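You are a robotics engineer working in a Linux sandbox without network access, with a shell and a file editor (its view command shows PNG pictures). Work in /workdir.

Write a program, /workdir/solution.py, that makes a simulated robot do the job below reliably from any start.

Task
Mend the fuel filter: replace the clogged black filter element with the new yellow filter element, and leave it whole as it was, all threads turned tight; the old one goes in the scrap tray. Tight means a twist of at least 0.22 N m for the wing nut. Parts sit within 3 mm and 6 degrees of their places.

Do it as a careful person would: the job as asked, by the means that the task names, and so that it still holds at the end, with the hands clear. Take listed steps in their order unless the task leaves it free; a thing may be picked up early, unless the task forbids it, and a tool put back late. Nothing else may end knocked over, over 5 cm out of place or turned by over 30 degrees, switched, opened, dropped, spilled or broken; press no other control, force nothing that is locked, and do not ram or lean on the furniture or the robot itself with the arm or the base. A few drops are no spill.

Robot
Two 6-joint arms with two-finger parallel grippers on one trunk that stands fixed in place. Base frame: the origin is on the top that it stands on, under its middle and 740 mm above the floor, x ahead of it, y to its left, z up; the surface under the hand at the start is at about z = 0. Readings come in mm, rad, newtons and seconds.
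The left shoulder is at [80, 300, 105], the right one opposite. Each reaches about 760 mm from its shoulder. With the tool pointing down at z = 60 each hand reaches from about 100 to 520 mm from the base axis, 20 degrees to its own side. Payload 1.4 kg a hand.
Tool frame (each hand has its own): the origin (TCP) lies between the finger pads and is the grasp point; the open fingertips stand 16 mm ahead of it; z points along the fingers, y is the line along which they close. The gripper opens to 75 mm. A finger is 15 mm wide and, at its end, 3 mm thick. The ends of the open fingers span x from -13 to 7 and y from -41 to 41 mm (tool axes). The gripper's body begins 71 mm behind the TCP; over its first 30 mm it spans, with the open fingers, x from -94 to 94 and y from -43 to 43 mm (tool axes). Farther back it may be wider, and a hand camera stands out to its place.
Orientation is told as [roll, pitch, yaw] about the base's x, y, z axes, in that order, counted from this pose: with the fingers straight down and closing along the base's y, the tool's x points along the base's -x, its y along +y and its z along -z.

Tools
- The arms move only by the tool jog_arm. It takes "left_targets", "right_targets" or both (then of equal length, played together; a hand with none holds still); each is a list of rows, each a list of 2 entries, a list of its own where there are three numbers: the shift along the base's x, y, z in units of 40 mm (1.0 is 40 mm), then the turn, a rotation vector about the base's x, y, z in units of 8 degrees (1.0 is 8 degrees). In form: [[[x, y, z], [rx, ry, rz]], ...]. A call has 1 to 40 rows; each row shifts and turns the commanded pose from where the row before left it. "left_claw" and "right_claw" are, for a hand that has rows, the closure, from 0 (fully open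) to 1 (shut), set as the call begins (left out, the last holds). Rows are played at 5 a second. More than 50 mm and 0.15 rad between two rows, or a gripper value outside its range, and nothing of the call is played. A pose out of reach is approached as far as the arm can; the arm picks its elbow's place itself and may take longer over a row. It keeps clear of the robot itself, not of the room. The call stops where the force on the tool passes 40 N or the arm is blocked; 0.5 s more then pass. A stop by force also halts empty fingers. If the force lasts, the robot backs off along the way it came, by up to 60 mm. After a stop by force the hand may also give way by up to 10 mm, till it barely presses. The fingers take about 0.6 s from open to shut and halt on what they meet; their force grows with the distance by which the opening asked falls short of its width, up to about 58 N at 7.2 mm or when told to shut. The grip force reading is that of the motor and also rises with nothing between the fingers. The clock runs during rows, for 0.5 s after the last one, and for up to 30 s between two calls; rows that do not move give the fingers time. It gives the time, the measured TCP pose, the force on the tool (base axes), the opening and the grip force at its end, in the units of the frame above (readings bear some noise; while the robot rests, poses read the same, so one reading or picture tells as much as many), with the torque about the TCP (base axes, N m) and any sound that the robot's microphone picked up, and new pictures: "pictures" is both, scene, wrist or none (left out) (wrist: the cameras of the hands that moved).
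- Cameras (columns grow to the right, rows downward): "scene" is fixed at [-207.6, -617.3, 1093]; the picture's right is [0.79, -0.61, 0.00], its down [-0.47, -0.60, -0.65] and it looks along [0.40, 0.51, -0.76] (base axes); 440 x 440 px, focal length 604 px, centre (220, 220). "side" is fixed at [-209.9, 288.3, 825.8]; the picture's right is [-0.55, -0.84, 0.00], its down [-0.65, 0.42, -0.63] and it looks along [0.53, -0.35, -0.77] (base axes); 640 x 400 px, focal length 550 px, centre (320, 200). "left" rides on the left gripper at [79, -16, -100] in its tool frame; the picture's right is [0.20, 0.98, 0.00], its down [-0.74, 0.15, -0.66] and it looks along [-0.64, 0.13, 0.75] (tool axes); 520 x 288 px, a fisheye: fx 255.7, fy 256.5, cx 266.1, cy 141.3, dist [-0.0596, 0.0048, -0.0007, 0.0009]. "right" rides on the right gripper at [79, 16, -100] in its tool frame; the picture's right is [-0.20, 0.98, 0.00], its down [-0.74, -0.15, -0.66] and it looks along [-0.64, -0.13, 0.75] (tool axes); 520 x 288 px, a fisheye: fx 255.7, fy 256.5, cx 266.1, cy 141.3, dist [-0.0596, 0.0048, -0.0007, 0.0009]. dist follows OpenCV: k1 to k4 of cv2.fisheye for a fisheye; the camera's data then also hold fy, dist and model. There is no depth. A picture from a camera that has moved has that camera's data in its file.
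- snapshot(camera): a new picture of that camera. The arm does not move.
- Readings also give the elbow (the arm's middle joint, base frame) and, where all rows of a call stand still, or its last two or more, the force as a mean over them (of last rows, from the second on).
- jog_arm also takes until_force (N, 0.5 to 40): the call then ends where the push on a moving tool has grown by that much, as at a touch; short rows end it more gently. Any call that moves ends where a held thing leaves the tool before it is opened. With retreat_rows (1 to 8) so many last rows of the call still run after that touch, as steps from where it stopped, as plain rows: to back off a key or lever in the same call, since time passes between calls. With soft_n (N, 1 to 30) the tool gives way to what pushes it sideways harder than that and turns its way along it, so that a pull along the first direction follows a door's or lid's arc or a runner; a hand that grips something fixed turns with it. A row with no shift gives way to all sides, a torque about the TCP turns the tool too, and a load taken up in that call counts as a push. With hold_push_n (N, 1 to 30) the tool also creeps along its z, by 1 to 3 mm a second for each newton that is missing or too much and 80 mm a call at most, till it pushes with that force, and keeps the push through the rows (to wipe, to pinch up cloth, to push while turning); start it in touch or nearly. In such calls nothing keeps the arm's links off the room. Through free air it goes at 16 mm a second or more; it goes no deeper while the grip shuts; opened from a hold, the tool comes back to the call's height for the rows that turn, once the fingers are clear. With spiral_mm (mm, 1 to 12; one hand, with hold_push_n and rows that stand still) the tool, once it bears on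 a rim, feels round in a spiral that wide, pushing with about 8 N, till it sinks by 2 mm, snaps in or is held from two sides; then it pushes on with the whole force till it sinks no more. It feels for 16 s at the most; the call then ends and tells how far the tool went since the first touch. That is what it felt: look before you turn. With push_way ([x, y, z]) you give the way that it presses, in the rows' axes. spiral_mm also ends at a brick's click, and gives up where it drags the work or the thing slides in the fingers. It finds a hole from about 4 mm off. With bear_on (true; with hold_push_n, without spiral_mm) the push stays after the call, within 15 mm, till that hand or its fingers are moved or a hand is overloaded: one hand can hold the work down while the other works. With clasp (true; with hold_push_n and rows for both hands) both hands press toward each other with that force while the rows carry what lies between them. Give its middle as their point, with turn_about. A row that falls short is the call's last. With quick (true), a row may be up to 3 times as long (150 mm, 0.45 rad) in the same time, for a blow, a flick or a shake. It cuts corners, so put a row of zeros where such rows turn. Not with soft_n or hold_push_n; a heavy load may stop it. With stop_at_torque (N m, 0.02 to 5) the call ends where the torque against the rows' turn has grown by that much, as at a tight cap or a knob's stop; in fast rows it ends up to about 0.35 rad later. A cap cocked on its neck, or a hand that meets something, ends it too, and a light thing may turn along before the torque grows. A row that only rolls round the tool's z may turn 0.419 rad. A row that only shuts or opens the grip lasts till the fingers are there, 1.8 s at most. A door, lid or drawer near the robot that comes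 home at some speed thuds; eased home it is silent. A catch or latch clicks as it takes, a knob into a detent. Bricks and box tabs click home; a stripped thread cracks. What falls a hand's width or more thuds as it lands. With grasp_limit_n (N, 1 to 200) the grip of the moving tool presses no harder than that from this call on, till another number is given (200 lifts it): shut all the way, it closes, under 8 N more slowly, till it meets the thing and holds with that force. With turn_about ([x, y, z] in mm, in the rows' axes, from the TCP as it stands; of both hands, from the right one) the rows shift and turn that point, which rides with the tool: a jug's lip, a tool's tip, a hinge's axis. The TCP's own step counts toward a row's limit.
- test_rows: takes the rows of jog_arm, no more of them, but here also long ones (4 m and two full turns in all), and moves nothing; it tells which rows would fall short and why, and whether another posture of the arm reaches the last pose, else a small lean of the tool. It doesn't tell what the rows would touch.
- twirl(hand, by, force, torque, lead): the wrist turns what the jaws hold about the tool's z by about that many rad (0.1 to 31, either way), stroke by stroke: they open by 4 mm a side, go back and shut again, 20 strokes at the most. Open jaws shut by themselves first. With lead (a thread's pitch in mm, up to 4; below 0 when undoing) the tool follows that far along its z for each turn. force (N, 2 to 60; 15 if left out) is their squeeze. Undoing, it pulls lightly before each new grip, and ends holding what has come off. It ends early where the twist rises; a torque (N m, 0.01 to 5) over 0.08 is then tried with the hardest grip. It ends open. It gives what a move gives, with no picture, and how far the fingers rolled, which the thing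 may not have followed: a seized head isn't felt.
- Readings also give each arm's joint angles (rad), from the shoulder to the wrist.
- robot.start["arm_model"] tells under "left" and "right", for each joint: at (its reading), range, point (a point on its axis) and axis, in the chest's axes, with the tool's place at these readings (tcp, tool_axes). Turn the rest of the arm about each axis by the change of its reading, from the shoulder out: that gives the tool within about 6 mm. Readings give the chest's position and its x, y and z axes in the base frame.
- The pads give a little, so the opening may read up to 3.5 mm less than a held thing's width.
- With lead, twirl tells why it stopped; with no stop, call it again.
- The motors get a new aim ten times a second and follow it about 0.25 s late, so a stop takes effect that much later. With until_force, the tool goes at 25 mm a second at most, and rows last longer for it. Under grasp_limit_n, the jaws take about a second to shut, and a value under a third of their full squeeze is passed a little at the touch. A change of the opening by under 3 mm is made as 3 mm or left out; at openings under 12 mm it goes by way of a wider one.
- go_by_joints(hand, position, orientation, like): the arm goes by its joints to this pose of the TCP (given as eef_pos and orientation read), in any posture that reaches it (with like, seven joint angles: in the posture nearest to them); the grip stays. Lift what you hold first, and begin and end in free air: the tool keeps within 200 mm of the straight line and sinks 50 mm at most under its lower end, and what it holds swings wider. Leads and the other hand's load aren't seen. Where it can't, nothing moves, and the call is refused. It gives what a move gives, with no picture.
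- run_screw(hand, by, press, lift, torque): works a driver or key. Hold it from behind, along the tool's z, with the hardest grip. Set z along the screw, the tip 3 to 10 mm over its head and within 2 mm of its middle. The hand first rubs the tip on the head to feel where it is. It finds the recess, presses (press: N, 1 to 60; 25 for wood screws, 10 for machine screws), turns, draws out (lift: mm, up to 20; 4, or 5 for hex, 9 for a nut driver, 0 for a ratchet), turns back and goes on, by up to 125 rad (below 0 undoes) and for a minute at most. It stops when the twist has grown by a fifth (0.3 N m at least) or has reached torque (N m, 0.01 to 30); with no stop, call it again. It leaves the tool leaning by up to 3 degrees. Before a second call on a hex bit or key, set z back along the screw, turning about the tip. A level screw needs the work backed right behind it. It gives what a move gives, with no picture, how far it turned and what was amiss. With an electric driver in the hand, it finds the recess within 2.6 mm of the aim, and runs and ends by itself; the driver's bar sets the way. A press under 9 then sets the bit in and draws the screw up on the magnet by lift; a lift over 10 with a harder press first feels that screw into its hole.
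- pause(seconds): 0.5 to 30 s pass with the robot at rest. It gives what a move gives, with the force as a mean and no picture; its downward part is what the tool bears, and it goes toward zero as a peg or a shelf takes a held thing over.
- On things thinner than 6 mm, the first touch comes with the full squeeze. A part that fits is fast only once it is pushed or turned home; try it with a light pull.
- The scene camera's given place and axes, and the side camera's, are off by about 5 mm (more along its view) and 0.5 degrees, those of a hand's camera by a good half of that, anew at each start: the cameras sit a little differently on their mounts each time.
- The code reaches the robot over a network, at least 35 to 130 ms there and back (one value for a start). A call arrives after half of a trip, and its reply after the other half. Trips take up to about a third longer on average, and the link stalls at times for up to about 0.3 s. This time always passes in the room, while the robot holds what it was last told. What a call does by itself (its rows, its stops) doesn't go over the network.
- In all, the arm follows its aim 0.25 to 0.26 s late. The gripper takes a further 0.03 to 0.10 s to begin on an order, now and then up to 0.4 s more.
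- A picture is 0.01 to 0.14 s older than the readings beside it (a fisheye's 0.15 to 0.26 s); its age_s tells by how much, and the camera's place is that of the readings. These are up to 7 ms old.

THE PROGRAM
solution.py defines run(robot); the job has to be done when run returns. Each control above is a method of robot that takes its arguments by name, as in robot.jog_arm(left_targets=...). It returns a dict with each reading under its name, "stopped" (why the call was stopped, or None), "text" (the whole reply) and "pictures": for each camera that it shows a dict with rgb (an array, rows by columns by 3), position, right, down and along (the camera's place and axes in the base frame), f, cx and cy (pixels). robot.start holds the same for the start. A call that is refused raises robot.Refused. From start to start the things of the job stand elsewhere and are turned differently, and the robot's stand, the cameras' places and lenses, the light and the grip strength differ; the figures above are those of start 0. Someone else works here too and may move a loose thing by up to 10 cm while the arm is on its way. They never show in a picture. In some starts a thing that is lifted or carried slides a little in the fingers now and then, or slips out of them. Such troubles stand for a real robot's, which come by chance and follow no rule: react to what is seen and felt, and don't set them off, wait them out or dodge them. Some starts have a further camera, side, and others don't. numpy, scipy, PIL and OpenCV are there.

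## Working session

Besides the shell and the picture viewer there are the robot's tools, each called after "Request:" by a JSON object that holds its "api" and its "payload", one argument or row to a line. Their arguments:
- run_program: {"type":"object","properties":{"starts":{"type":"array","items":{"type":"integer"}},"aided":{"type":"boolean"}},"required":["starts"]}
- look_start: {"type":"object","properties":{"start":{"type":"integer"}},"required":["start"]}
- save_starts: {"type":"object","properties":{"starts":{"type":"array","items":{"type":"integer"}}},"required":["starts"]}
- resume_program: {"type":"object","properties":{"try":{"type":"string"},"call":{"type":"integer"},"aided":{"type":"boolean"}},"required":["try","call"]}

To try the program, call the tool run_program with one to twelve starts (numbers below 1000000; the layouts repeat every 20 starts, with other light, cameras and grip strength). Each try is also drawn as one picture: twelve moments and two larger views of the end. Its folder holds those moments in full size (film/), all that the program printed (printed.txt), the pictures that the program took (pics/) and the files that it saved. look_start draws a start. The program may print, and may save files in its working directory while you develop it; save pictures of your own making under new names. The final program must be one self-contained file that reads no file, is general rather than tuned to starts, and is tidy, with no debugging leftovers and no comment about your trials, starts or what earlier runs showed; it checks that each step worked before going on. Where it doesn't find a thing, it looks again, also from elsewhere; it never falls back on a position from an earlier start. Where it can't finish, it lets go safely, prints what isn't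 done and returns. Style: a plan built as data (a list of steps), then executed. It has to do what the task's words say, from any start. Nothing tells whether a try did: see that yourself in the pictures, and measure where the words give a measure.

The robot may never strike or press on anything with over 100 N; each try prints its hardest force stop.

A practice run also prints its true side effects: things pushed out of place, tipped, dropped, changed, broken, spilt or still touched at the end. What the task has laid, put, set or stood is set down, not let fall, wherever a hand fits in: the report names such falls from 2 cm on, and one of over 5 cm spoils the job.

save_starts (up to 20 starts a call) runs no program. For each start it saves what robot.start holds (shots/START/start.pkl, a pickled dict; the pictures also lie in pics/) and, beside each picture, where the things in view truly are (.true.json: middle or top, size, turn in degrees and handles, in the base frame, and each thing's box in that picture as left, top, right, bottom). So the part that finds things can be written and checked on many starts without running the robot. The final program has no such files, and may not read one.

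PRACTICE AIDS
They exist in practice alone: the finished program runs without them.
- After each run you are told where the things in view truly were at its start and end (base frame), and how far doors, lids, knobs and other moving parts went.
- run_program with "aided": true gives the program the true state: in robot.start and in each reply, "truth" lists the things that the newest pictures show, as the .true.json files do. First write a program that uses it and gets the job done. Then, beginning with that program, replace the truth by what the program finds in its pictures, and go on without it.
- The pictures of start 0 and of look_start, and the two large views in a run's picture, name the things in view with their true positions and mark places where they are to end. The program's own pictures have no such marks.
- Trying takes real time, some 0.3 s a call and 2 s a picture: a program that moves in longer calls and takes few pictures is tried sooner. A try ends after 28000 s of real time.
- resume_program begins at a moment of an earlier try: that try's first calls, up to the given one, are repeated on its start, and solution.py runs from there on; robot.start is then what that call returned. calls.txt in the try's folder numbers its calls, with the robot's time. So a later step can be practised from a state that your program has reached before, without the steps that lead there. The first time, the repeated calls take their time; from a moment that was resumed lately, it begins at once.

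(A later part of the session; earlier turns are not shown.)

View /workdir/pics/z.png

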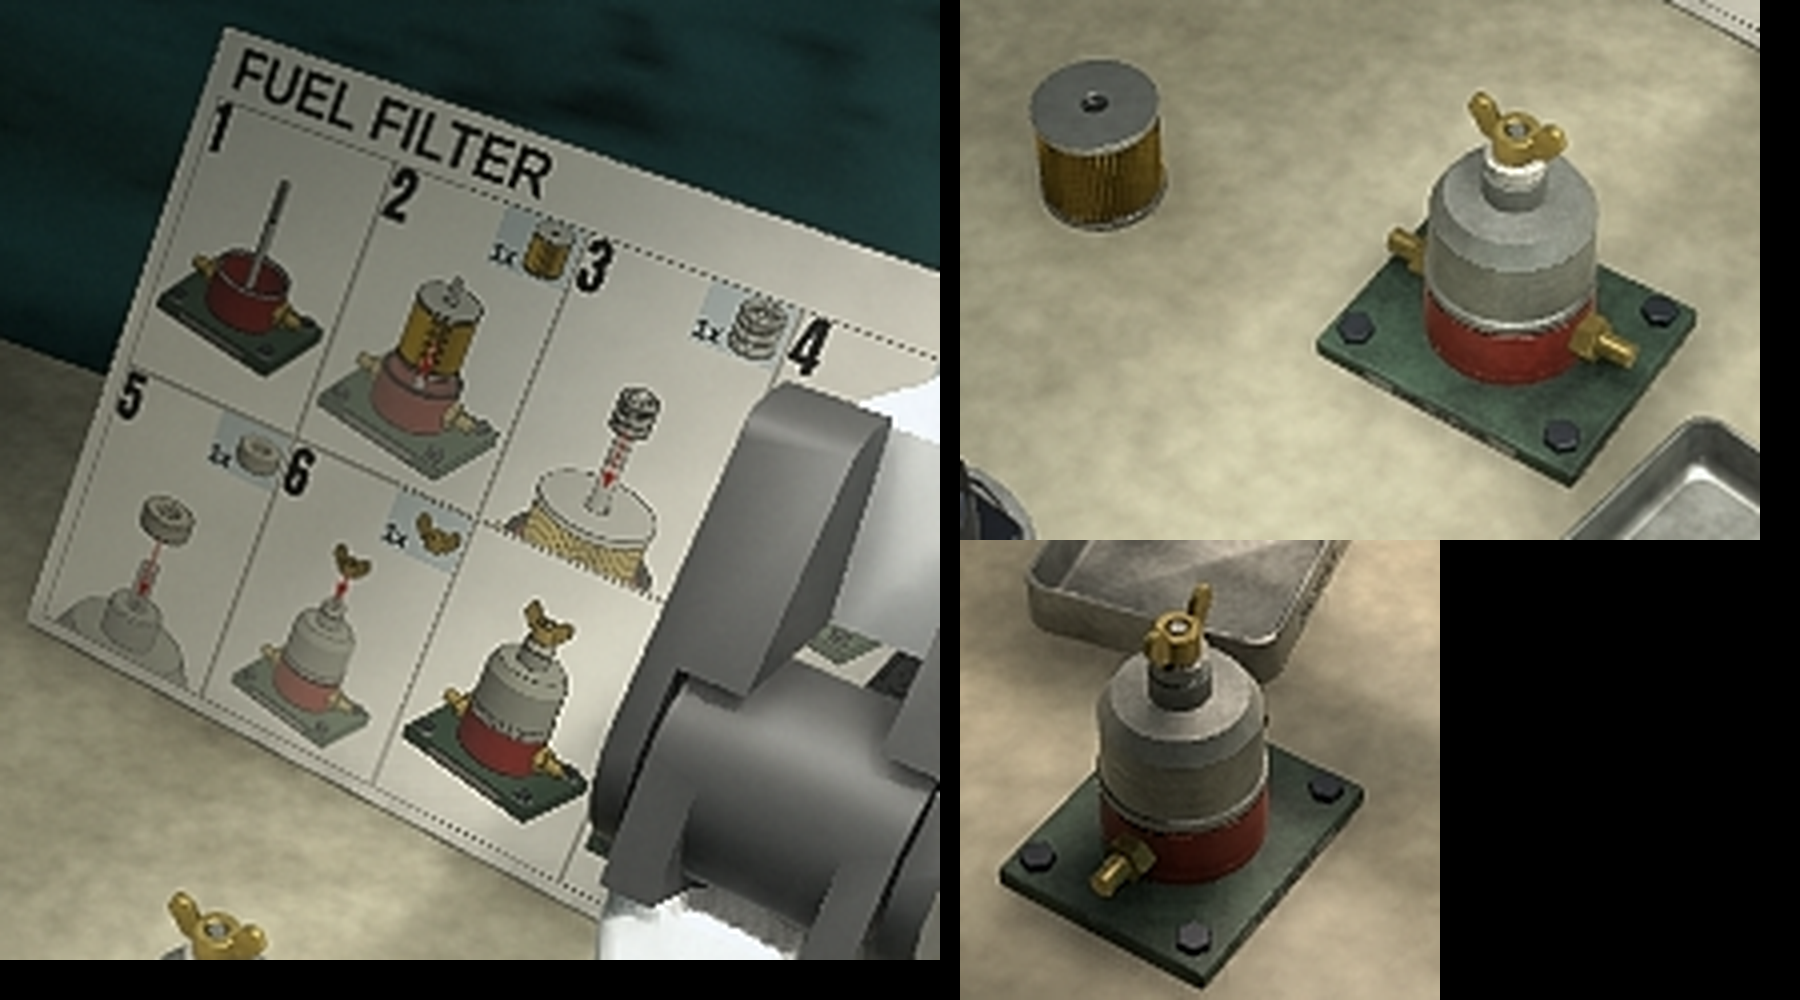

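View /workdir/pics/sides.png

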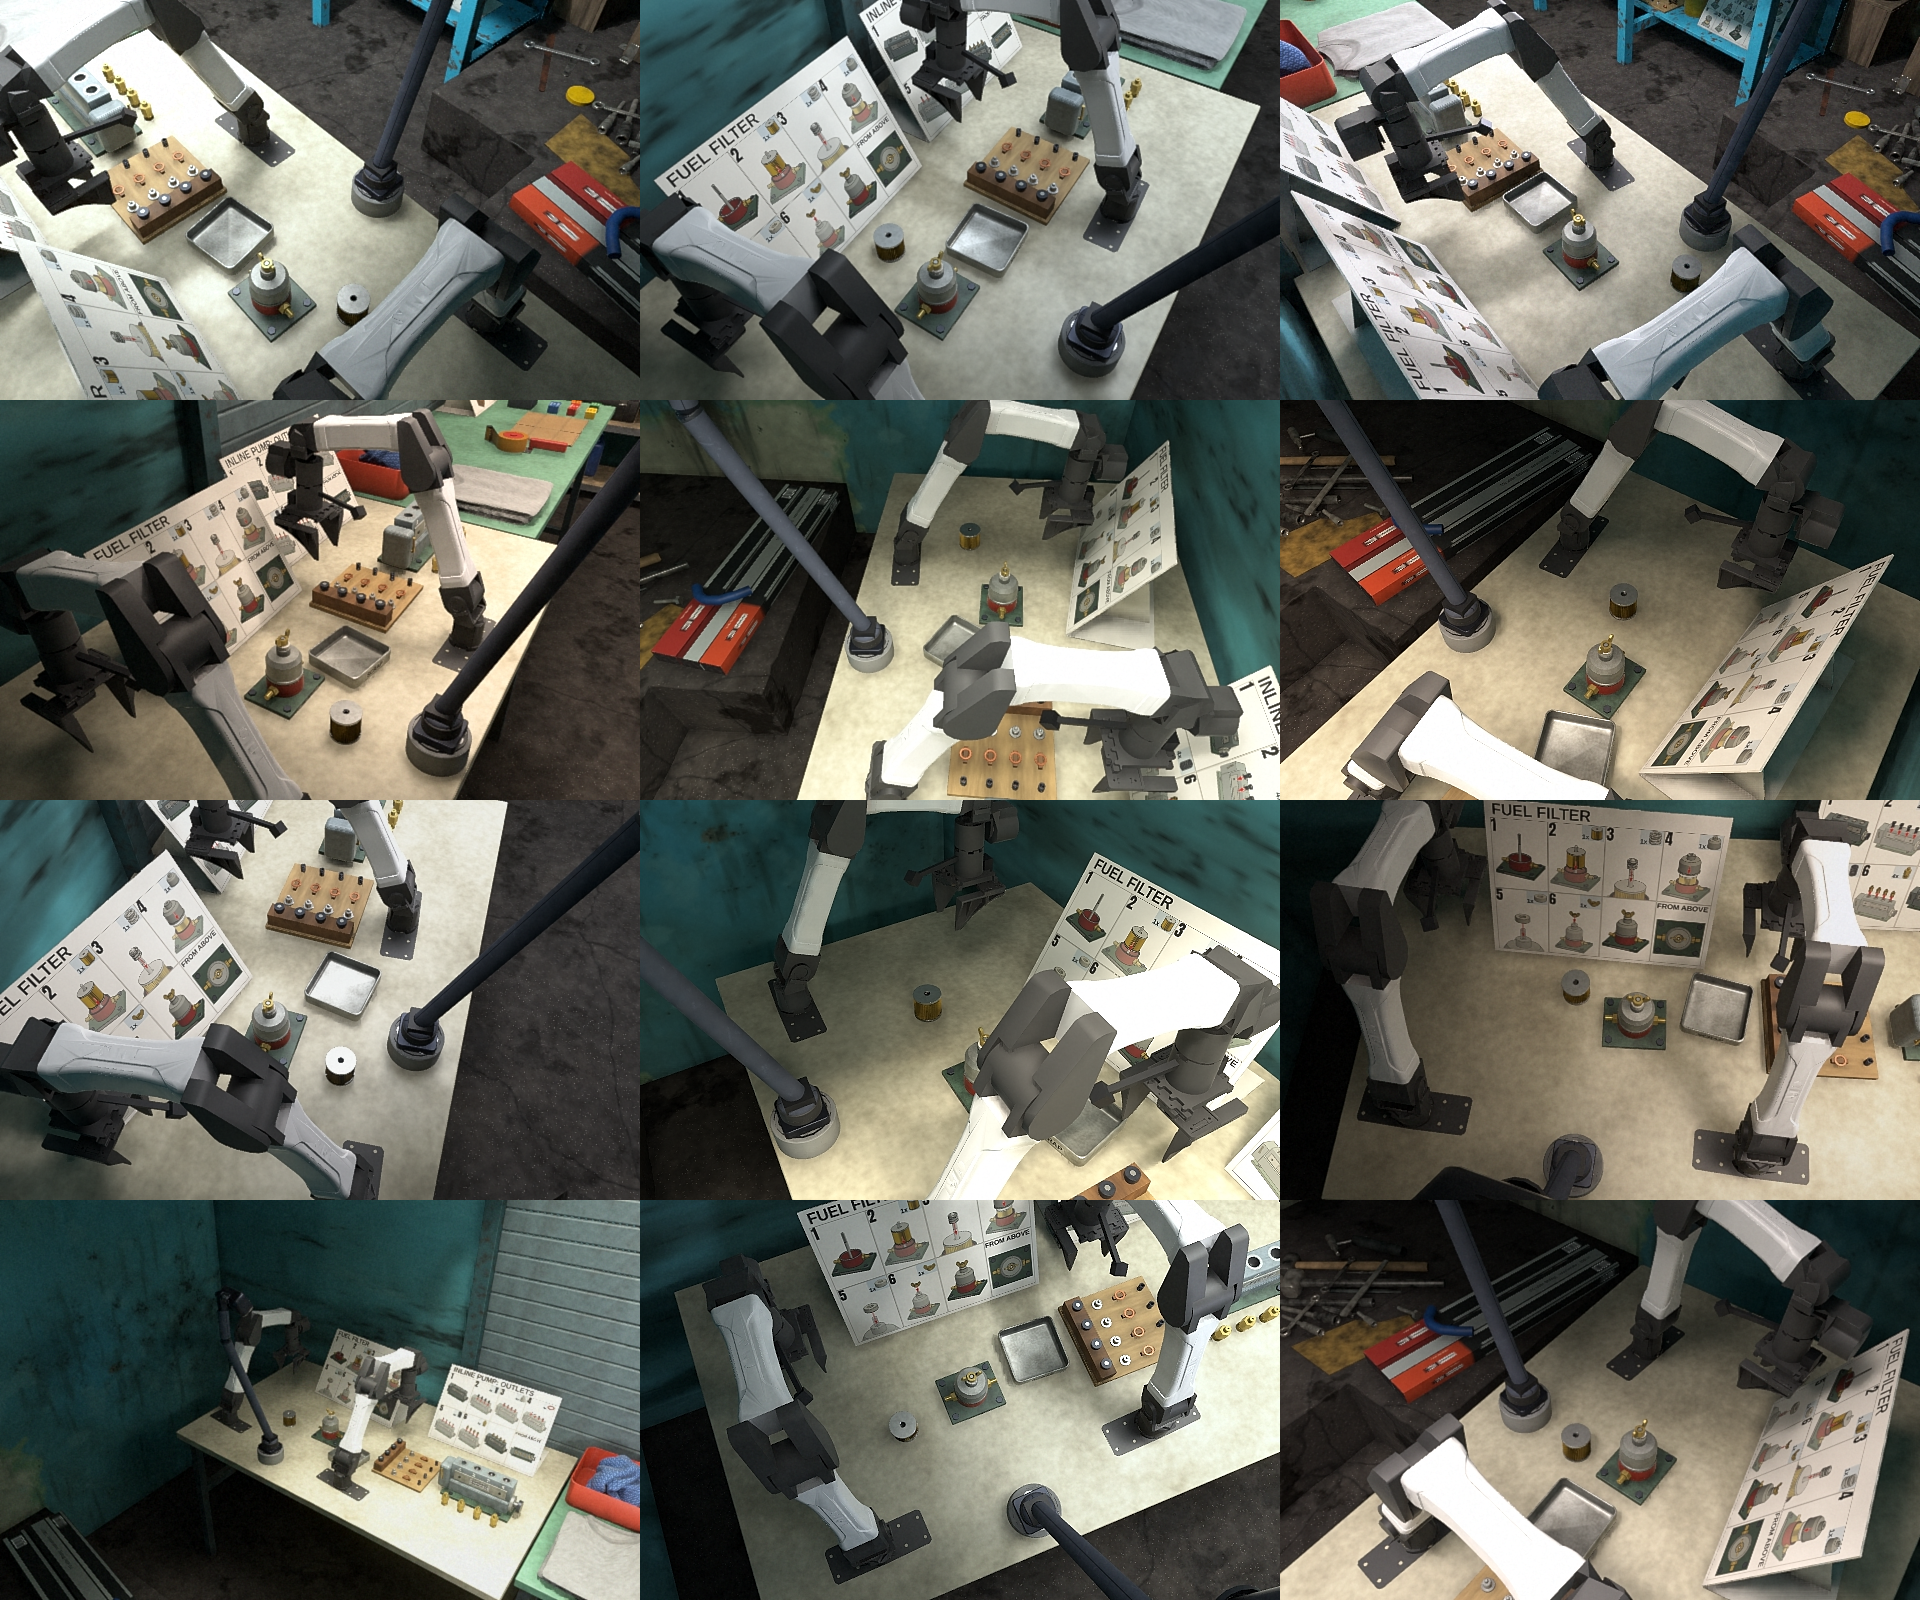

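```bash
cd /workdir; cat > kin.py <<'E'
import pickle,numpy as np
from scipy.spatial.transform import Rotation as Ro
from scipy.optimize import least_squares
d=pickle.load(open('shots/0/start.pkl','rb'))
def fk(m,q):
    R=np.eye(3);t=np.zeros(3)
    for a,p,x,qq in zip(m['at'],m['point'],m['axis'],q):
        x=np.array(x);p=np.array(p)
        if not x.any(): continue
        r=Ro.from_rotvec(x/np.linalg.norm(x)*(qq-a)).as_matrix()
        t=t+R@(p-r@p);R=R@r
    return R@np.array(m['tcp'])+t+[0,0,105],R@np.array(m['tool_axes']).T
D=np.diag([-1.,1,-1])
if __name__=='__main__':
    m=d['arm_model']['left']
    for r in [120,150,200,250,300,350,400,450,500]:
        out=[]
        for z in [15,60,120,150,170,185,200,220]:
            def f(q):
                p,R=fk(m,q); return np.r_[p-[60+r,300,z],200*Ro.from_matrix(R@D.T).as_rotvec()]
            s=least_squares(f,m['at']); out.append('%d:(%.2f %.2f %.2f)%s'%(z,s.x[1],s.x[3],s.x[4],'' if s.cost<1e-3 else 'X'))
        print(r,*out)
    for s in range(0,20,4):
        e=pickle.load(open(f'shots/{s}/start.pkl','rb'))
        for h in ('left','right'):
            p,R=fk(d['arm_model'][h],e[h+'_joint angles'])
            c=e['pictures'][h]
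            Rt=Ro.from_euler('xyz',e[h+'_orientation']).as_matrix()@D
            print(s,h,(p-e[h+'_eef_pos']).round(1),e['chest position'],(Rt.T@(c['position']-e[h+'_eef_pos'])).round(1),(Rt.T@c['along']).round(3),c['f'],c['fy'],c['cx'],c['cy'],c['dist'],c['rgb'].shape)
E
python3 kin.py
```

```text
120 15:(-0.34 2.55 0.93) 60:(-0.40 2.40 1.14) 120:(-0.42 2.18 1.39) 150:(-0.41 2.05 1.50) 170:(-0.39 1.96 1.58) 185:(-0.38 1.89 1.63) 200:(-0.36 1.81 1.69) 220:(-0.33 1.71 1.76)
150 15:(-0.21 2.46 0.89) 60:(-0.27 2.32 1.09) 120:(-0.30 2.10 1.34) 150:(-0.29 1.97 1.46) 170:(-0.28 1.89 1.54) 185:(-0.27 1.81 1.59) 200:(-0.25 1.74 1.65) 220:(-0.22 1.64 1.73)
200 15:(-0.00 2.28 0.86) 60:(-0.07 2.16 1.06) 120:(-0.11 1.95 1.30) 150:(-0.10 1.82 1.42) 170:(-0.09 1.74 1.50) 185:(-0.08 1.66 1.56) 200:(-0.07 1.59 1.62) 220:(-0.04 1.48 1.70)
250 15:(0.18 2.08 0.88) 60:(0.12 1.96 1.06) 120:(0.08 1.76 1.30) 150:(0.09 1.64 1.42) 170:(0.10 1.55 1.50) 185:(0.11 1.47 1.56) 200:(0.12 1.39 1.63) 220:(0.15 1.28 1.71)
300 15:(0.35 1.85 0.93) 60:(0.30 1.74 1.10) 120:(0.28 1.53 1.34) 150:(0.28 1.40 1.46) 170:(0.30 1.30 1.54) 185:(0.31 1.22 1.61) 200:(0.34 1.13 1.68) 220:(0.38 0.99 1.78)
350 15:(0.53 1.59 1.02) 60:(0.49 1.47 1.18) 120:(0.48 1.24 1.42) 150:(0.50 1.09 1.55) 170:(0.53 0.96 1.64) 185:(0.56 0.85 1.73) 200:(0.61 0.71 1.82) 220:(0.77 0.31 2.05)
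400 15:(0.73 1.27 1.15) 60:(0.71 1.12 1.31) 120:(0.75 0.82 1.58) 150:(0.84 0.52 1.78) 170:(0.94 0.24 1.94)X 185:(0.91 0.24 1.95)X 200:(0.88 0.24 1.96)X 220:(0.84 0.24 1.97)X
450 15:(1.00 0.78 1.36) 60:(1.07 0.48 1.60) 120:(1.06 0.24 1.78)X 150:(1.00 0.24 1.81)X 170:(0.96 0.24 1.82)X 185:(0.94 0.24 1.82)X 200:(0.91 0.24 1.83)X 220:(0.87 0.24 1.83)X
500 15:(1.28 0.24 1.55)X 60:(1.19 0.24 1.60)X 120:(1.08 0.24 1.65)X 150:(1.02 0.24 1.67)X 170:(0.99 0.24 1.68)X 185:(0.96 0.24 1.69)X 200:(0.93 0.24 1.69)X 220:(0.90 0.24 1.70)X
0 left [-0.   0.3  0.1] [-0.0, -0.1, 105.1] [  78.2  -17.  -101.1] [-0.642  0.134  0.754] 255.7 256.5 266.1 141.3 [-0.0596  0.0048 -0.0007  0.0009] (288, 520, 3)
0 right [-0.2  0.4  0.1] [-0.0, -0.1, 105.1] [  78.4   18.  -100.3] [-0.642 -0.133  0.755] 255.7 256.5 266.1 141.3 [-0.0596  0.0048 -0.0007  0.0009] (288, 520, 3)
4 left [ 0.  -0.1 -0.2] [0.0, -0.0, 105.1] [  78.3  -17.3 -101.3] [-0.643  0.134  0.754] 255.7 256.5 266.1 141.3 [-0.0596  0.0048 -0.0007  0.0009] (288, 520, 3)
4 right [-0.2 -0.   0. ] [0.0, -0.0, 105.1] [  78.8   17.5 -100.3] [-0.642 -0.133  0.755] 255.7 256.5 266.1 141.3 [-0.0596  0.0048 -0.0007  0.0009] (288, 520, 3)
8 left [-0.1 -0.6 -0.1] [0.1, 0.0, 105.1] [  78.2  -17.2 -101.2] [-0.642  0.132  0.755] 255.7 256.5 266.1 141.3 [-0.0596  0.0048 -0.0007  0.0009] (288, 520, 3)
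8 right [0.4 0.2 0.1] [0.1, 0.0, 105.1] [  78.3   18.  -100.2] [-0.641 -0.134  0.756] 255.7 256.5 266.1 141.3 [-0.0596  0.0048 -0.0007  0.0009] (288, 520, 3)
12 left [-0.1  0.2 -0.3] [0.2, -0.1, 105.0] [  78.   -17.  -101.5] [-0.643  0.132  0.754] 255.7 256.5 266.1 141.3 [-0.0596  0.0048 -0.0007  0.0009] (288, 520, 3)
12 right [-0.3 -0.1  0.1] [0.2, -0.1, 105.0] [  78.2   17.6 -100.5] [-0.642 -0.133  0.755] 255.7 256.5 266.1 141.3 [-0.0596  0.0048 -0.0007  0.0009] (288, 520, 3)
16 left [ 0.1 -0.2  0. ] [-0.1, -0.2, 105.2] [  78.   -17.2 -101.4] [-0.643  0.133  0.754] 255.7 256.5 266.1 141.3 [-0.0596  0.0048 -0.0007  0.0009] (288, 520, 3)
16 right [-0.1  0.3  0.2] [-0.1, -0.2, 105.2] [  78.3   17.5 -100.6] [-0.643 -0.133  0.754] 255.7 256.5 266.1 141.3 [-0.0596  0.0048 -0.0007  0.0009] (288, 520, 3)
```

```bash
cd /workdir; mkdir -p dev; cat > dev/base0.py <<'E'
import numpy as np, pickle, time, os
from scipy.spatial.transform import Rotation as Ro
D=np.diag([-1.,1,-1])
LOG=[]
def rot(v): return Ro.from_rotvec(v).as_matrix()
def rv(R): return Ro.from_matrix(R).as_rotvec()
def pose(r,h): return np.array(r[h+'_eef_pos'],float),Ro.from_euler('xyz',r[h+'_orientation']).as_matrix()@D
def show(tag,r,h):
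    LOG.append((tag,r))
    print(tag,'t',r['clock'],r[h+'_eef_pos'],r[h+'_orientation'],'F',r[h+'_contact_force'],'T',r[h+'_wrist_torque'],'w',r[h+'_gripper_width'],r[h+'_grasp_force'],'q',r[h+'_joint angles'],r['stopped'])
class A:
    def __init__(s,robot,h):
        s.robot=robot;s.h=h;s.r=robot.start;s.p,s.R=pose(s.r,h)
    def go(s,p=None,R=None,step=20,astep=0.1,still=0,claw=None,tag='',**kw):
        p=s.p if p is None else np.array(p,float);R=s.R if R is None else R
        d=p-s.p;w=rv(R@s.R.T)
        n=max(1,int(np.ceil(max(np.linalg.norm(d)/step,np.linalg.norm(w)/astep))))
        rows=[[list(map(float,d/n/40)),list(map(float,np.degrees(w)/n/8))]]*n+[[[0,0,0],[0,0,0]]]*still
        kw[s.h+'_targets']=rows
        if claw is not None: kw[s.h+'_claw']=claw
        s.r=s.robot.jog_arm(**kw);s.p=p;s.R=R
        s.r['cmd']=(p,R)
        show(tag,s.r,s.h)
        a,b=pose(s.r,s.h);print('    err',(a-p).round(1),np.degrees(rv(b@R.T)).round(2))
        return s.r
def ori(yaw,lean=0,az=None):
    az=yaw if az is None else az
    return rot(np.array([np.sin(az),-np.cos(az),0])*lean)@rot([0,0,yaw])@D
def run(robot):
    try: main(robot)
    finally: pickle.dump(LOG,open('log.pkl','wb'))
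E
cat dev/base0.py > solution.py; cat >> solution.py <<'E'
def main(robot):
    print(os.getcwd(),os.listdir('.'),[x for x in dir(robot) if x[0]!='_'])
    T={t['name']:t for t in robot.start['truth']}
    c=np.array(T['wing nut']['centre']);h='left'
    a=A(robot,h)
    az=np.arctan2(c[1]-300,c[0]-60)
    r=a.go(tag='null');print(r['text'])
    a.go(tag='null');a.go(tag='null')
    a.go([280,280,180],ori(0,.2),tag='up',pictures='wrist')
    a.go([c[0],c[1],200],ori(az,.25),tag='above',pictures='both',still=2)
    a.go(tag='null',pictures='wrist')
    a.go([c[0],c[1],170],ori(az,.1),tag='above',pictures='wrist',still=2)
    a.go([c[0],c[1],155],ori(az,0),tag='above',pictures='both',still=2)
    for y in (.8,1.6,0,-.8,-1.6,0):
        a.go([c[0],c[1],155],ori(az+y,0),tag='roll',pictures='wrist',still=2)
    for k in range(3):
        for i in range(6): a.go(a.p+np.eye(3)[k],tag='step')
        for i in range(6): a.go(a.p-np.eye(3)[k],tag='step')
    a.go([c[0],c[1],130],ori(az,0),tag='low',pictures='both',still=2)
    for cl in (.2,.3):
        a.go(claw=cl,tag='claw',pictures='wrist',still=2)
    a.go([c[0],c[1],190],ori(az,0.2),tag='up',pictures='wrist',still=2)
    for cl in (.5,.7,.8,1):
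        a.go(claw=cl,tag='claw',pictures='wrist',still=2)
    print(a.r['text'])
E
```

```text
(no output)
```

Request:
{"api": "run_program", "payload": {
  "starts": [0],
  "aided": true
}}

```text
start 0: the program ran to its end; ended at 73 s after 58 calls; force stops 0; side effects: none; picture: runs/002_start0/film.png
truly, at the start (base frame, mm): yellow filter element middle [287.0, 200.0, 25.0], turned -48.0 degrees; filter lid middle [248.0, 41.0, 73.0], turned -87.0 degrees; nylon sealing washer middle [248.0, 41.0, 105.0], turned -87.0 degrees; wing nut middle [248.0, 41.0, 120.0], turned -87.0 degrees; scrap top [290.0, -111.0, 4.0], turned -75.0 degrees; delivery valve middle [340.0, -279.0, 23.0], turned -87.0 degrees; copper washer middle [342.0, -330.0, 21.0], turned -87.0 degrees; pump barrel middle [337.0, -223.0, 36.0], turned -87.0 degrees; valve spring middle [344.0, -380.0, 22.0], turned -87.0 degrees; delivery valve middle [295.0, -281.0, 23.0], turned -87.0 degrees; copper washer middle [297.0, -333.0, 21.0], turned -87.0 degrees; pump barrel middle [292.0, -225.0, 36.0], turned -87.0 degrees; valve spring middle [300.0, -382.0, 22.0], turned -87.0 degrees; parts board middle [273.0, -304.0, 22.0], turned -87.0 degrees; delivery valve middle [250.0, -283.0, 23.0], turned -87.0 degrees; copper washer middle [252.0, -335.0, 21.0], turned -87.0 degrees
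truly, at the end (base frame, mm): yellow filter element middle [287.0, 200.0, 25.0], turned -48.0 degrees; filter lid middle [248.0, 41.0, 73.0], turned -87.0 degrees; nylon sealing washer middle [248.0, 41.0, 105.0], turned -87.0 degrees; wing nut middle [248.0, 41.0, 120.0], turned -87.0 degrees; scrap top [290.0, -111.0, 4.0], turned -75.0 degrees; delivery valve middle [340.0, -279.0, 23.0], turned -87.0 degrees; copper washer middle [342.0, -330.0, 21.0], turned -87.0 degrees; pump barrel middle [337.0, -223.0, 36.0], turned -87.0 degrees; valve spring middle [344.0, -380.0, 22.0], turned -87.0 degrees; delivery valve middle [295.0, -281.0, 23.0], turned -87.0 degrees; copper washer middle [297.0, -333.0, 21.0], turned -87.0 degrees; pump barrel middle [292.0, -225.0, 36.0], turned -87.0 degrees; valve spring middle [300.0, -382.0, 22.0], turned -87.0 degrees; parts board middle [273.0, -304.0, 22.0], turned -87.0 degrees; delivery valve middle [250.0, -283.0, 23.0], turned -87.0 degrees; copper washer middle [252.0, -335.0, 21.0], turned -87.0 degrees
0.22]
low t 63.0 [247.4, 42.2, 128.0] [0.0, 0.01, -0.941] F [0.7, -1.4, 0.9] T [0.02, 0.02, 0.0] w 75.0 0.0 q [0.942, 0.363, 0.0, 1.384, 1.405, 1.571, 0.002] None
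    err [-0.6  1.2 -2. ] [0.46 0.34 0.11]
claw t 64.5 [247.1, 42.4, 127.4] [0.0, 0.012, -0.941] F [2.3, -2.7, 1.4] T [0.01, 0.03, -0.01] w 60.0 0.1 q [0.942, 0.363, 0.0, 1.388, 1.405, 1.571, 0.002] None
    err [-0.9  1.4 -2.6] [0.56 0.4  0.11]
claw t 65.9 [247.1, 42.5, 127.4] [0.002, 0.014, -0.941] F [-0.5, -0.4, -0.4] T [0.0, 0.0, 0.01] w 53.0 0.1 q [0.942, 0.363, 0.0, 1.388, 1.405, 1.573, 0.002] None
    err [-0.9  1.5 -2.6] [0.72 0.38 0.11]
up t 67.6 [249.6, 41.7, 187.0] [0.0, -0.19, -0.939] F [-0.2, -0.6, -0.8] T [-0.05, -0.02, 0.02] w 53.0 0.1 q [0.937, 0.211, 0.0, 1.328, 1.412, 1.571, -0.002] None
    err [ 1.6  0.7 -3. ] [0.46 0.34 0.22]
claw t 69.1 [249.3, 41.8, 187.3] [0.0, -0.194, -0.941] F [0.4, -0.8, -0.2] T [-0.02, 0.01, -0.02] w 38.0 0.0 q [0.939, 0.208, 0.0, 1.328, 1.412, 1.571, -0.002] None
    err [ 1.3  0.8 -2.7] [0.28 0.2  0.11]
claw t 70.6 [248.8, 42.2, 188.2] [0.0, -0.195, -0.941] F [0.3, -0.1, 0.0] T [0.0, 0.03, 0.01] w 23.0 0.0 q [0.939, 0.202, 0.0, 1.332, 1.41, 1.571, -0.002] None
    err [ 0.8  1.2 -1.8] [0.23 0.17 0.11]
claw t 71.8 [249.1, 42.4, 189.4] [0.0, -0.196, -0.939] F [0.4, -0.7, -0.2] T [0.03, -0.01, -0.04] w 15.0 0.1 q [0.937, 0.204, 0.0, 1.325, 1.417, 1.571, -0.002] None
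    err [ 1.1  1.4 -0.6] [0.19 0.13 0.22]
claw t 73.2 [249.2, 42.5, 189.4] [0.0, -0.196, -0.939] F [-0.5, 0.3, 1.0] T [-0.02, 0.01, -0.01] w 0.0 44.4 q [0.937, 0.204, 0.0, 1.325, 1.417, 1.571, -0.002] None
    err [ 1.2  1.5 -0.6] [0.19 0.13 0.22]
clock: 73.2
left_eef_pos: [249.2, 42.5, 189.4]
left_orientation: [0.0, -0.196, -0.939]
left_contact_force: [-0.5, 0.3, 1.0]
left_mean force: [0.25, 0.17, 0.17]
left_wrist_torque: [-0.02, 0.01, -0.01]
left_gripper_width: 0.0
left_grasp_force: 44.4
left_joint angles: [0.937, 0.204, 0.0, 1.325, 1.417, 1.571, -0.002]
left_elbow: [103.1, 241.0, 364.0]
right_eef_pos: [396.0, -295.7, 120.7]
right_orientation: [0.005, 0.042, -0.007]
right_contact_force: [0.2, -0.3, 0.5]
right_mean force: [0.17, 0.1, 0.01]
right_wrist_torque: [0.02, -0.02, -0.01]
right_gripper_width: 75.0
right_grasp_force: 0.1
right_joint angles: [0.009, 0.464, 0.0, 1.276, 1.443, 1.566, 0.016]
right_elbow: [197.9, -298.9, 341.0]
left joints allow a turn about the tool's z of: [2.094, -2.094]
chest position: [-0.0, -0.1, 105.1]
chest axes: [[1.0, 0.0, 0.0], [0.0, 1.0, 0.0], [0.0, 0.0, 1.0]]
```

```bash
cd /workdir; ls runs/002_start0 runs/002_start0/*/ | head -70 | tr '\n' ' '; grep -v '^left\|^right\|^chest' runs/002_start0/printed.txt | sed 's/ T \[.*\] w/ w/' | paste - - | cut -c1-200 | head -56; cat > dev/sheet.py <<'E'
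import sys,pickle,numpy as np,cv2
def sheet(ims,out,cols=3,scale=1.0):
    ims=[cv2.resize(i,None,fx=scale,fy=scale,interpolation=cv2.INTER_CUBIC) if scale!=1 else i for i in ims]
    h=max(i.shape[0] for i in ims);w=max(i.shape[1] for i in ims)
    S=np.zeros((h*((len(ims)+cols-1)//cols),w*cols,3),np.uint8)
    for k,i in enumerate(ims): S[h*(k//cols):h*(k//cols)+i.shape[0],w*(k%cols):w*(k%cols)+i.shape[1]]=i
    cv2.imwrite(out,S[...,::-1])
E
python3 - <<'E'
import sys;sys.path.insert(0,'dev')
from sheet import *
import glob
L=pickle.load(open(glob.glob('runs/002_start0/**/log.pkl',recursive=True)[0],'rb'))
sheet([r['pictures']['left']['rgb'] for t,r in L if 'left' in r['pictures']],'pics/a.png',3,1.2)
E
```

```text
runs/002_start0: calls.txt film film.png log.pkl pics printed.txt solution.py  runs/002_start0/film/: 00_0s.png 01_7s.png 02_16s.png 03_23s.png 04_31s.png 05_36s.png 06_46s.png 07_51s.png 08_56s.png 09_62s.png 10_69s.png 11_73s.png  runs/002_start0/pics/: 000_left.json 000_left.png 000_right.json 000_right.png 000_scene.json 000_scene.png 000_side.json 000_side.png 004_left.json 004_left.png 005_left.json 005_left.png 005_scene.json 005_scene.png 006_left.json 006_left.png 007_left.json 007_left.png 008_left.json 008_left.png 008_scene.json 008_scene.png 009_left.json 009_left.png 010_left.json 010_left.png 012_left.json 012_left.png 013_left.json 013_left.png 015_left.json 015_left.png 016_left.json 016_left.png 060_left.json 060_left.png 060_scene.json 060_scene.png 061_left.json 061_left.png 062_left.json 062_left.png 063_left.json 063_left.png 064_left.json 064_left.png /workdir/runs/002_start0 ['.link', 'solution.py', 'printed.txt', 'pics'] ['Refused', 'start']	null t 0.8 [305.3, 296.3, 136.9] [-0.005, 0.019, 0.0] F [-0.1, 0.3, 0.1] w 75.0 0.0 q [0.009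, 0.082, 0.0, 
    err [0. 0. 0.] [0. 0. 0.]	clock: 0.8
null t 1.6 [305.3, 296.3, 136.9] [-0.005, 0.019, 0.0] F [-0.6, 0.1, -0.3] w 75.0 0.1 q [0.009, 0.082, 0.0, 1.696, 1.382, 1.566, 0.009] None	    err [0. 0. 0.] [0. 0. 0.]
null t 2.5 [305.3, 296.3, 136.9] [-0.005, 0.019, 0.0] F [-0.5, 0.7, 0.1] w 75.0 0.0 q [0.009, 0.082, 0.0, 1.696, 1.382, 1.566, 0.009] None	    err [0. 0. 0.] [0. 0. 0.]
up t 3.8 [281.6, 279.8, 179.0] [-0.006, -0.201, 0.004] F [2.3, 0.3, 3.1] w 75.0 0.1 q [0.082, -0.182, 0.0, 1.759, 1.365, 1.581, 0.084] None	    err [ 1.6 -0.2 -1. ] [-0.34 -0.06  0.16]
above t 7.4 [246.6, 42.7, 200.2] [0.002, -0.252, -0.933] F [-0.3, 2.1, -2.4] w 75.0 0.0 q [0.944, 0.155, 0.0, 1.34, 1.395, 1.576, 0.01] None	    err [-1.4  1.7  0.2] [-0.03 -0.16  0.6 ]
null t 8.3 [246.6, 42.8, 200.2] [0.002, -0.252, -0.933] F [-1.8, 1.9, -1.3] w 75.0 0.1 q [0.944, 0.155, 0.0, 1.34, 1.395, 1.576, 0.01] None	    err [-1.4  1.8  0.2] [-0.03 -0.16  0.6 ]
above t 9.8 [248.1, 41.6, 170.3] [0.007, -0.105, -0.937] F [-1.2, 1.2, -0.7] w 75.0 0.0 q [0.944, 0.278, 0.0, 1.314, 1.447, 1.578, 0.007] None	    err [0.1 0.6 0.3] [ 0.   -0.49  0.38]
above t 11.0 [249.6, 41.7, 153.6] [0.002, -0.004, -0.936] F [-1.8, 1.4, -1.4] w 75.0 0.1 q [0.939, 0.368, 0.0, 1.272, 1.497, 1.573, 0.002] None	    err [ 1.6  0.7 -1.4] [-0.12 -0.23  0.4 ]
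roll t 13.7 [247.6, 40.7, 153.1] [0.005, 0.007, -0.147] F [1.2, -0.6, -0.6] w 75.0 0.1 q [0.855, 0.326, 0.0, 1.333, 1.491, 1.571, 0.707] None	    err [-0.4 -0.3 -1.9] [ 0.34  0.36 -0.23]
roll t 16.4 [246.8, 40.9, 153.5] [0.007, 0.0, 0.653] F [-0.1, -0.1, -0.1] w 75.0 0.1 q [0.81, 0.201, 0.0, 1.492, 1.457, 1.571, 1.461] None	    err [-1.2 -0.1 -1.5] [ 0.32  0.24 -0.23]
roll t 20.8 [248.4, 42.1, 154.8] [0.0, -0.001, -0.932] F [-0.6, 1.0, -1.2] w 75.0 0.0 q [0.939, 0.367, 0.0, 1.271, 1.503, 1.571, 0.007] None	    err [ 0.4  1.1 -0.2] [-0.05 -0.03  0.63]
roll t 23.5 [248.0, 41.1, 153.8] [-0.004, 0.007, -1.73] F [0.7, -0.9, -0.4] w 75.0 0.1 q [1.031, 0.326, 0.0, 1.33, 1.491, 1.573, -0.698] None	    err [ 0.   0.1 -1.2] [0.43 0.16 0.74]
roll t 26.3 [248.3, 39.9, 154.3] [-0.005, 0.002, -2.533] F [1.3, -1.6, 0.5] w 75.0 0.0 q [1.082, 0.206, 0.0, 1.482, 1.459, 1.573, -1.45] None	    err [ 0.3 -1.1 -0.7] [0.3  0.07 0.57]
roll t 30.8 [247.2, 40.7, 155.0] [0.0, -0.002, -0.951] F [-0.7, -0.2, 0.4] w 75.0 0.1 q [0.946, 0.368, 0.0, 1.269, 1.504, 1.571, -0.005] None	    err [-0.8 -0.3  0. ] [-0.09 -0.07 -0.46]
step t 31.6 [248.0, 41.5, 154.9] [0.0, -0.002, -0.948] F [-1.1, 1.1, 0.1] w 75.0 0.0 q [0.942, 0.368, 0.0, 1.267, 1.504, 1.571, -0.003] None	    err [-1.   0.5 -0.1] [-0.09 -0.07 -0.29]
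step t 32.5 [250.0, 41.5, 155.4] [0.0, -0.003, -0.943] F [-0.6, 2.1, -1.3] w 75.0 0.1 q [0.937, 0.37, 0.0, 1.262, 1.504, 1.571, -0.005] None	    err [0.  0.5 0.4] [-0.14 -0.1  -0.  ]
step t 33.3 [251.0, 40.6, 155.4] [0.0, -0.005, -0.943] F [-0.6, 0.2, 0.9] w 75.0 0.1 q [0.937, 0.375, 0.0, 1.255, 1.506, 1.571, -0.005] None	    err [ 0.  -0.4  0.4] [-0.23 -0.17 -0.  ]
step t 34.2 [251.5, 40.7, 155.2] [0.0, -0.005, -0.941] F [-0.3, 0.7, 1.2] w 75.0 0.1 q [0.935, 0.377, 0.0, 1.253, 1.506, 1.571, -0.005] None	    err [-0.5 -0.3  0.2] [-0.23 -0.17  0.11]
step t 35.0 [251.4, 40.7, 155.2] [0.0, -0.004, -0.941] F [-1.1, -0.1, -0.4] w 75.0 0.0 q [0.935, 0.377, 0.0, 1.253, 1.508, 1.571, -0.005] None	    err [-1.6 -0.3  0.2] [-0.19 -0.13  0.11]
step t 35.9 [252.1, 39.9, 154.8] [0.0, -0.002, -0.941] F [-1.5, 1.1, -1.0] w 75.0 0.0 q [0.935, 0.382, 0.0, 1.248, 1.51, 1.571, -0.005] None	    err [-1.9 -1.1 -0.2] [-0.09 -0.07  0.11]
step t 36.7 [252.5, 40.0, 155.1] [0.0, -0.003, -0.941] F [-2.4, 1.1, -0.9] w 75.0 0.1 q [0.935, 0.382, 0.0, 1.246, 1.51, 1.571, -0.007] None	    err [-0.5 -1.   0.1] [-0.14 -0.1   0.11]
step t 37.6 [252.6, 40.1, 155.1] [0.0, -0.003, -0.941] F [-0.8, 2.0, -1.3] w 75.0 0.0 q [0.934, 0.382, 0.0, 1.246, 1.51, 1.571, -0.007] None	    err [ 0.6 -0.9  0.1] [-0.14 -0.1   0.11]
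step t 38.4 [252.0, 39.9, 154.9] [0.0, -0.004, -0.942] F [1.4, -0.8, 1.2] w 75.0 0.0 q [0.935, 0.382, 0.0, 1.248, 1.508, 1.571, -0.005] None	    err [ 1.  -1.1 -0.1] [-0.19 -0.13  0.05]
step t 39.3 [250.4, 41.2, 153.2] [0.0, 0.005, -0.942] F [0.9, -1.2, -0.5] w 75.0 0.0 q [0.937, 0.38, 0.0, 1.258, 1.508, 1.571, -0.005] None	    err [ 0.4  0.2 -1.8] [0.23 0.17 0.05]
step t 40.2 [249.9, 41.7, 153.2] [0.0, 0.007, -0.943] F [-0.6, 0.7, -0.3] w 75.0 0.0 q [0.937, 0.38, 0.0, 1.26, 1.508, 1.571, -0.005] None	    err [ 0.9  0.7 -1.8] [ 0.32  0.24 -0.  ]
step t 41.0 [249.1, 41.1, 153.0] [0.0, 0.007, -0.943] F [1.1, -1.3, 0.1] w 75.0 0.0 q [0.941, 0.379, 0.0, 1.264, 1.508, 1.571, -0.002] None	    err [ 1.1  0.1 -2. ] [ 0.32  0.24 -0.  ]
step t 41.9 [248.5, 42.6, 153.1] [0.0, 0.009, -0.943] F [2.2, -2.5, 1.9] w 75.0 0.1 q [0.939, 0.374, 0.0, 1.271, 1.506, 1.571, -0.003] None	    err [ 0.5  0.6 -1.9] [ 0.42  0.3  -0.  ]
step t 42.7 [247.8, 43.7, 152.9] [0.0, 0.009, -0.943] F [2.5, -1.3, 1.4] w 75.0 0.1 q [0.939, 0.368, 0.0, 1.278, 1.504, 1.571, -0.003] None	    err [-0.2  0.7 -2.1] [ 0.42  0.3  -0.  ]
step t 43.6 [247.0, 44.9, 152.8] [0.0, 0.009, -0.941] F [4.5, -4.9, 3.6] w 75.0 0.1 q [0.939, 0.363, 0.0, 1.286, 1.503, 1.571, -0.003] None	    err [-1.   0.9 -2.2] [0.42 0.3  0.11]
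step t 44.5 [247.4, 45.9, 153.4] [0.0, 0.009, -0.939] F [2.0, -1.6, 1.0] w 75.0 0.1 q [0.935, 0.36, 0.0, 1.286, 1.503, 1.571, -0.003] None	    err [-0.6  0.9 -1.6] [0.42 0.3  0.22]
step t 45.3 [247.1, 45.9, 153.4] [0.0, 0.009, -0.941] F [0.2, -1.2, -0.4] w 75.0 0.0 q [0.937, 0.36, 0.0, 1.286, 1.504, 1.571, -0.003] None	    err [-0.9 -0.1 -1.6] [0.42 0.3  0.11]
step t 46.1 [247.5, 46.0, 153.6] [0.0, 0.008, -0.939] F [1.4, -1.7, 1.5] w 75.0 0.0 q [0.935, 0.36, 0.0, 1.286, 1.503, 1.571, -0.003] None	    err [-0.5 -1.  -1.4] [0.37 0.27 0.22]
step t 47.0 [247.5, 46.0, 153.6] [0.0, 0.008, -0.939] F [1.2, -2.1, 0.0] w 75.0 0.1 q [0.935, 0.36, 0.0, 1.286, 1.503, 1.571, -0.003] None	    err [-0.5  0.  -1.4] [0.37 0.27 0.22]
step t 47.9 [247.0, 45.7, 153.3] [0.0, 0.009, -0.941] F [-1.0, -0.7, 0.1] w 75.0 0.1 q [0.937, 0.36, 0.0, 1.288, 1.503, 1.571, -0.003] None	    err [-1.   0.7 -1.7] [0.42 0.3  0.11]
step t 48.8 [246.7, 45.3, 153.3] [0.0, 0.009, -0.943] F [-0.1, 0.7, -0.2] w 75.0 0.1 q [0.939, 0.36, 0.0, 1.288, 1.503, 1.571, -0.003] None	    err [-1.3  1.3 -1.7] [ 0.42  0.3  -0.  ]
step t 49.6 [247.3, 43.9, 155.2] [0.0, 0.0, -0.942] F [-1.4, 1.7, -1.2] w 75.0 0.1 q [0.941, 0.361, 0.0, 1.278, 1.504, 1.571, -0.002] None	    err [-0.7  0.9  0.2] [0.   0.   0.05]
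step t 50.5 [247.6, 42.5, 155.6] [0.0, -0.002, -0.942] F [-1.2, 2.0, -1.5] w 75.0 0.0 q [0.942, 0.363, 0.0, 1.272, 1.504, 1.571, 0.0] None	    err [-0.4  0.5  0.6] [-0.09 -0.07  0.05]
step t 51.3 [247.0, 41.9, 155.9] [0.0, -0.003, -0.942] F [-1.3, 1.5, -1.3] w 75.0 0.0 q [0.944, 0.363, 0.0, 1.271, 1.504, 1.571, 0.002] None	    err [-1.   0.9  0.9] [-0.14 -0.1   0.05]
step t 52.1 [247.2, 41.8, 156.4] [0.0, -0.005, -0.942] F [-1.0, 2.1, -1.1] w 75.0 0.1 q [0.944, 0.363, 0.0, 1.269, 1.504, 1.571, 0.0] None	    err [-0.8  0.8  0.4] [-0.23 -0.17  0.05]
step t 53.0 [247.8, 41.4, 157.8] [0.0, -0.005, -0.942] F [-1.4, 2.2, -1.4] w 75.0 0.0 q [0.944, 0.365, 0.0, 1.258, 1.511, 1.571, 0.0] None	    err [-0.2  0.4  0.8] [-0.23 -0.17  0.05]
step t 53.9 [247.8, 41.3, 157.8] [0.0, -0.007, -0.943] F [-0.1, 1.3, -0.9] w 75.0 0.2 q [0.944, 0.365, 0.0, 1.258, 1.511, 1.571, 0.0] None	    err [-0.2  0.3 -0.2] [-0.32 -0.24 -0.  ]
step t 54.7 [248.1, 40.6, 158.9] [0.0, -0.005, -0.942] F [-0.8, 0.9, -1.3] w 75.0 0.1 q [0.942, 0.37, 0.0, 1.248, 1.518, 1.571, 0.0] None	    err [ 0.1 -0.4 -0.1] [-0.23 -0.17  0.05]
step t 55.6 [248.3, 40.8, 158.9] [0.0, -0.007, -0.943] F [-0.8, 1.5, -0.3] w 75.0 0.0 q [0.942, 0.37, 0.0, 1.248, 1.518, 1.571, 0.0] None	    err [ 0.3 -0.2 -1.1] [-0.32 -0.24 -0.  ]
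step t 56.4 [248.2, 41.2, 159.9] [0.0, -0.005, -0.942] F [-0.9, 1.5, -1.4] w 75.0 0.1 q [0.942, 0.37, 0.0, 1.244, 1.522, 1.571, 0.0] None	    err [ 0.2  0.2 -1.1] [-0.23 -0.17  0.05]
step t 57.3 [248.6, 41.0, 160.0] [0.0, -0.005, -0.941] F [-0.5, 1.1, -1.0] w 75.0 0.0 q [0.941, 0.37, 0.0, 1.243, 1.522, 1.571, 0.0] None	    err [0.6 0.  0. ] [-0.23 -0.17  0.11]
step t 58.1 [248.5, 40.7, 159.9] [0.0, -0.007, -0.941] F [0.7, 0.4, 0.3] w 75.0 0.0 q [0.942, 0.37, 0.0, 1.244, 1.52, 1.571, 0.0] None	    err [ 0.5 -0.3  0.9] [-0.32 -0.24  0.11]
step t 59.0 [248.6, 41.0, 159.1] [0.0, -0.005, -0.941] F [0.2, 0.0, 0.3] w 75.0 0.0 q [0.941, 0.37, 0.0, 1.248, 1.518, 1.571, 0.0] None	    err [0.6 0.  1.1] [-0.23 -0.17  0.11]
step t 59.8 [248.5, 42.5, 157.3] [0.0, 0.002, -0.939] F [-4.1, 3.6, -2.1] w 75.0 0.0 q [0.939, 0.372, 0.0, 1.255, 1.518, 1.571, 0.0] None	    err [0.5 1.5 0.3] [0.09 0.07 0.22]
step t 60.7 [247.3, 41.4, 155.7] [0.0, 0.002, -0.942] F [4.3, -5.5, 3.4] w 75.0 0.1 q [0.944, 0.37, 0.0, 1.264, 1.51, 1.571, 0.002] None	    err [-0.7  0.4 -0.3] [0.09 0.07 0.05]
step t 61.5 [248.8, 42.3, 155.0] [0.0, 0.002, -0.939] F [1.1, -2.7, 2.0] w 75.0 0.1 q [0.939, 0.37, 0.0, 1.264, 1.51, 1.571, 0.0] None	    err [0.8 1.3 0. ] [0.09 0.07 0.22]
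low t 63.0 [247.4, 42.2, 128.0] [0.0, 0.01, -0.941] F [0.7, -1.4, 0.9] w 75.0 0.0 q [0.942, 0.363, 0.0, 1.384, 1.405, 1.571, 0.002] None	    err [-0.6  1.2 -2. ] [0.46 0.34 0.11]
claw t 64.5 [247.1, 42.4, 127.4] [0.0, 0.012, -0.941] F [2.3, -2.7, 1.4] w 60.0 0.1 q [0.942, 0.363, 0.0, 1.388, 1.405, 1.571, 0.002] None	    err [-0.9  1.4 -2.6] [0.56 0.4  0.11]
claw t 65.9 [247.1, 42.5, 127.4] [0.002, 0.014, -0.941] F [-0.5, -0.4, -0.4] w 53.0 0.1 q [0.942, 0.363, 0.0, 1.388, 1.405, 1.573, 0.002] None	    err [-0.9  1.5 -2.6] [0.72 0.38 0.11]
up t 67.6 [249.6, 41.7, 187.0] [0.0, -0.19, -0.939] F [-0.2, -0.6, -0.8] w 53.0 0.1 q [0.937, 0.211, 0.0, 1.328, 1.412, 1.571, -0.002] None	    err [ 1.6  0.7 -3. ] [0.46 0.34 0.22]
claw t 69.1 [249.3, 41.8, 187.3] [0.0, -0.194, -0.941] F [0.4, -0.8, -0.2] w 38.0 0.0 q [0.939, 0.208, 0.0, 1.328, 1.412, 1.571, -0.002] None	    err [ 1.3  0.8 -2.7] [0.28 0.2  0.11]
```

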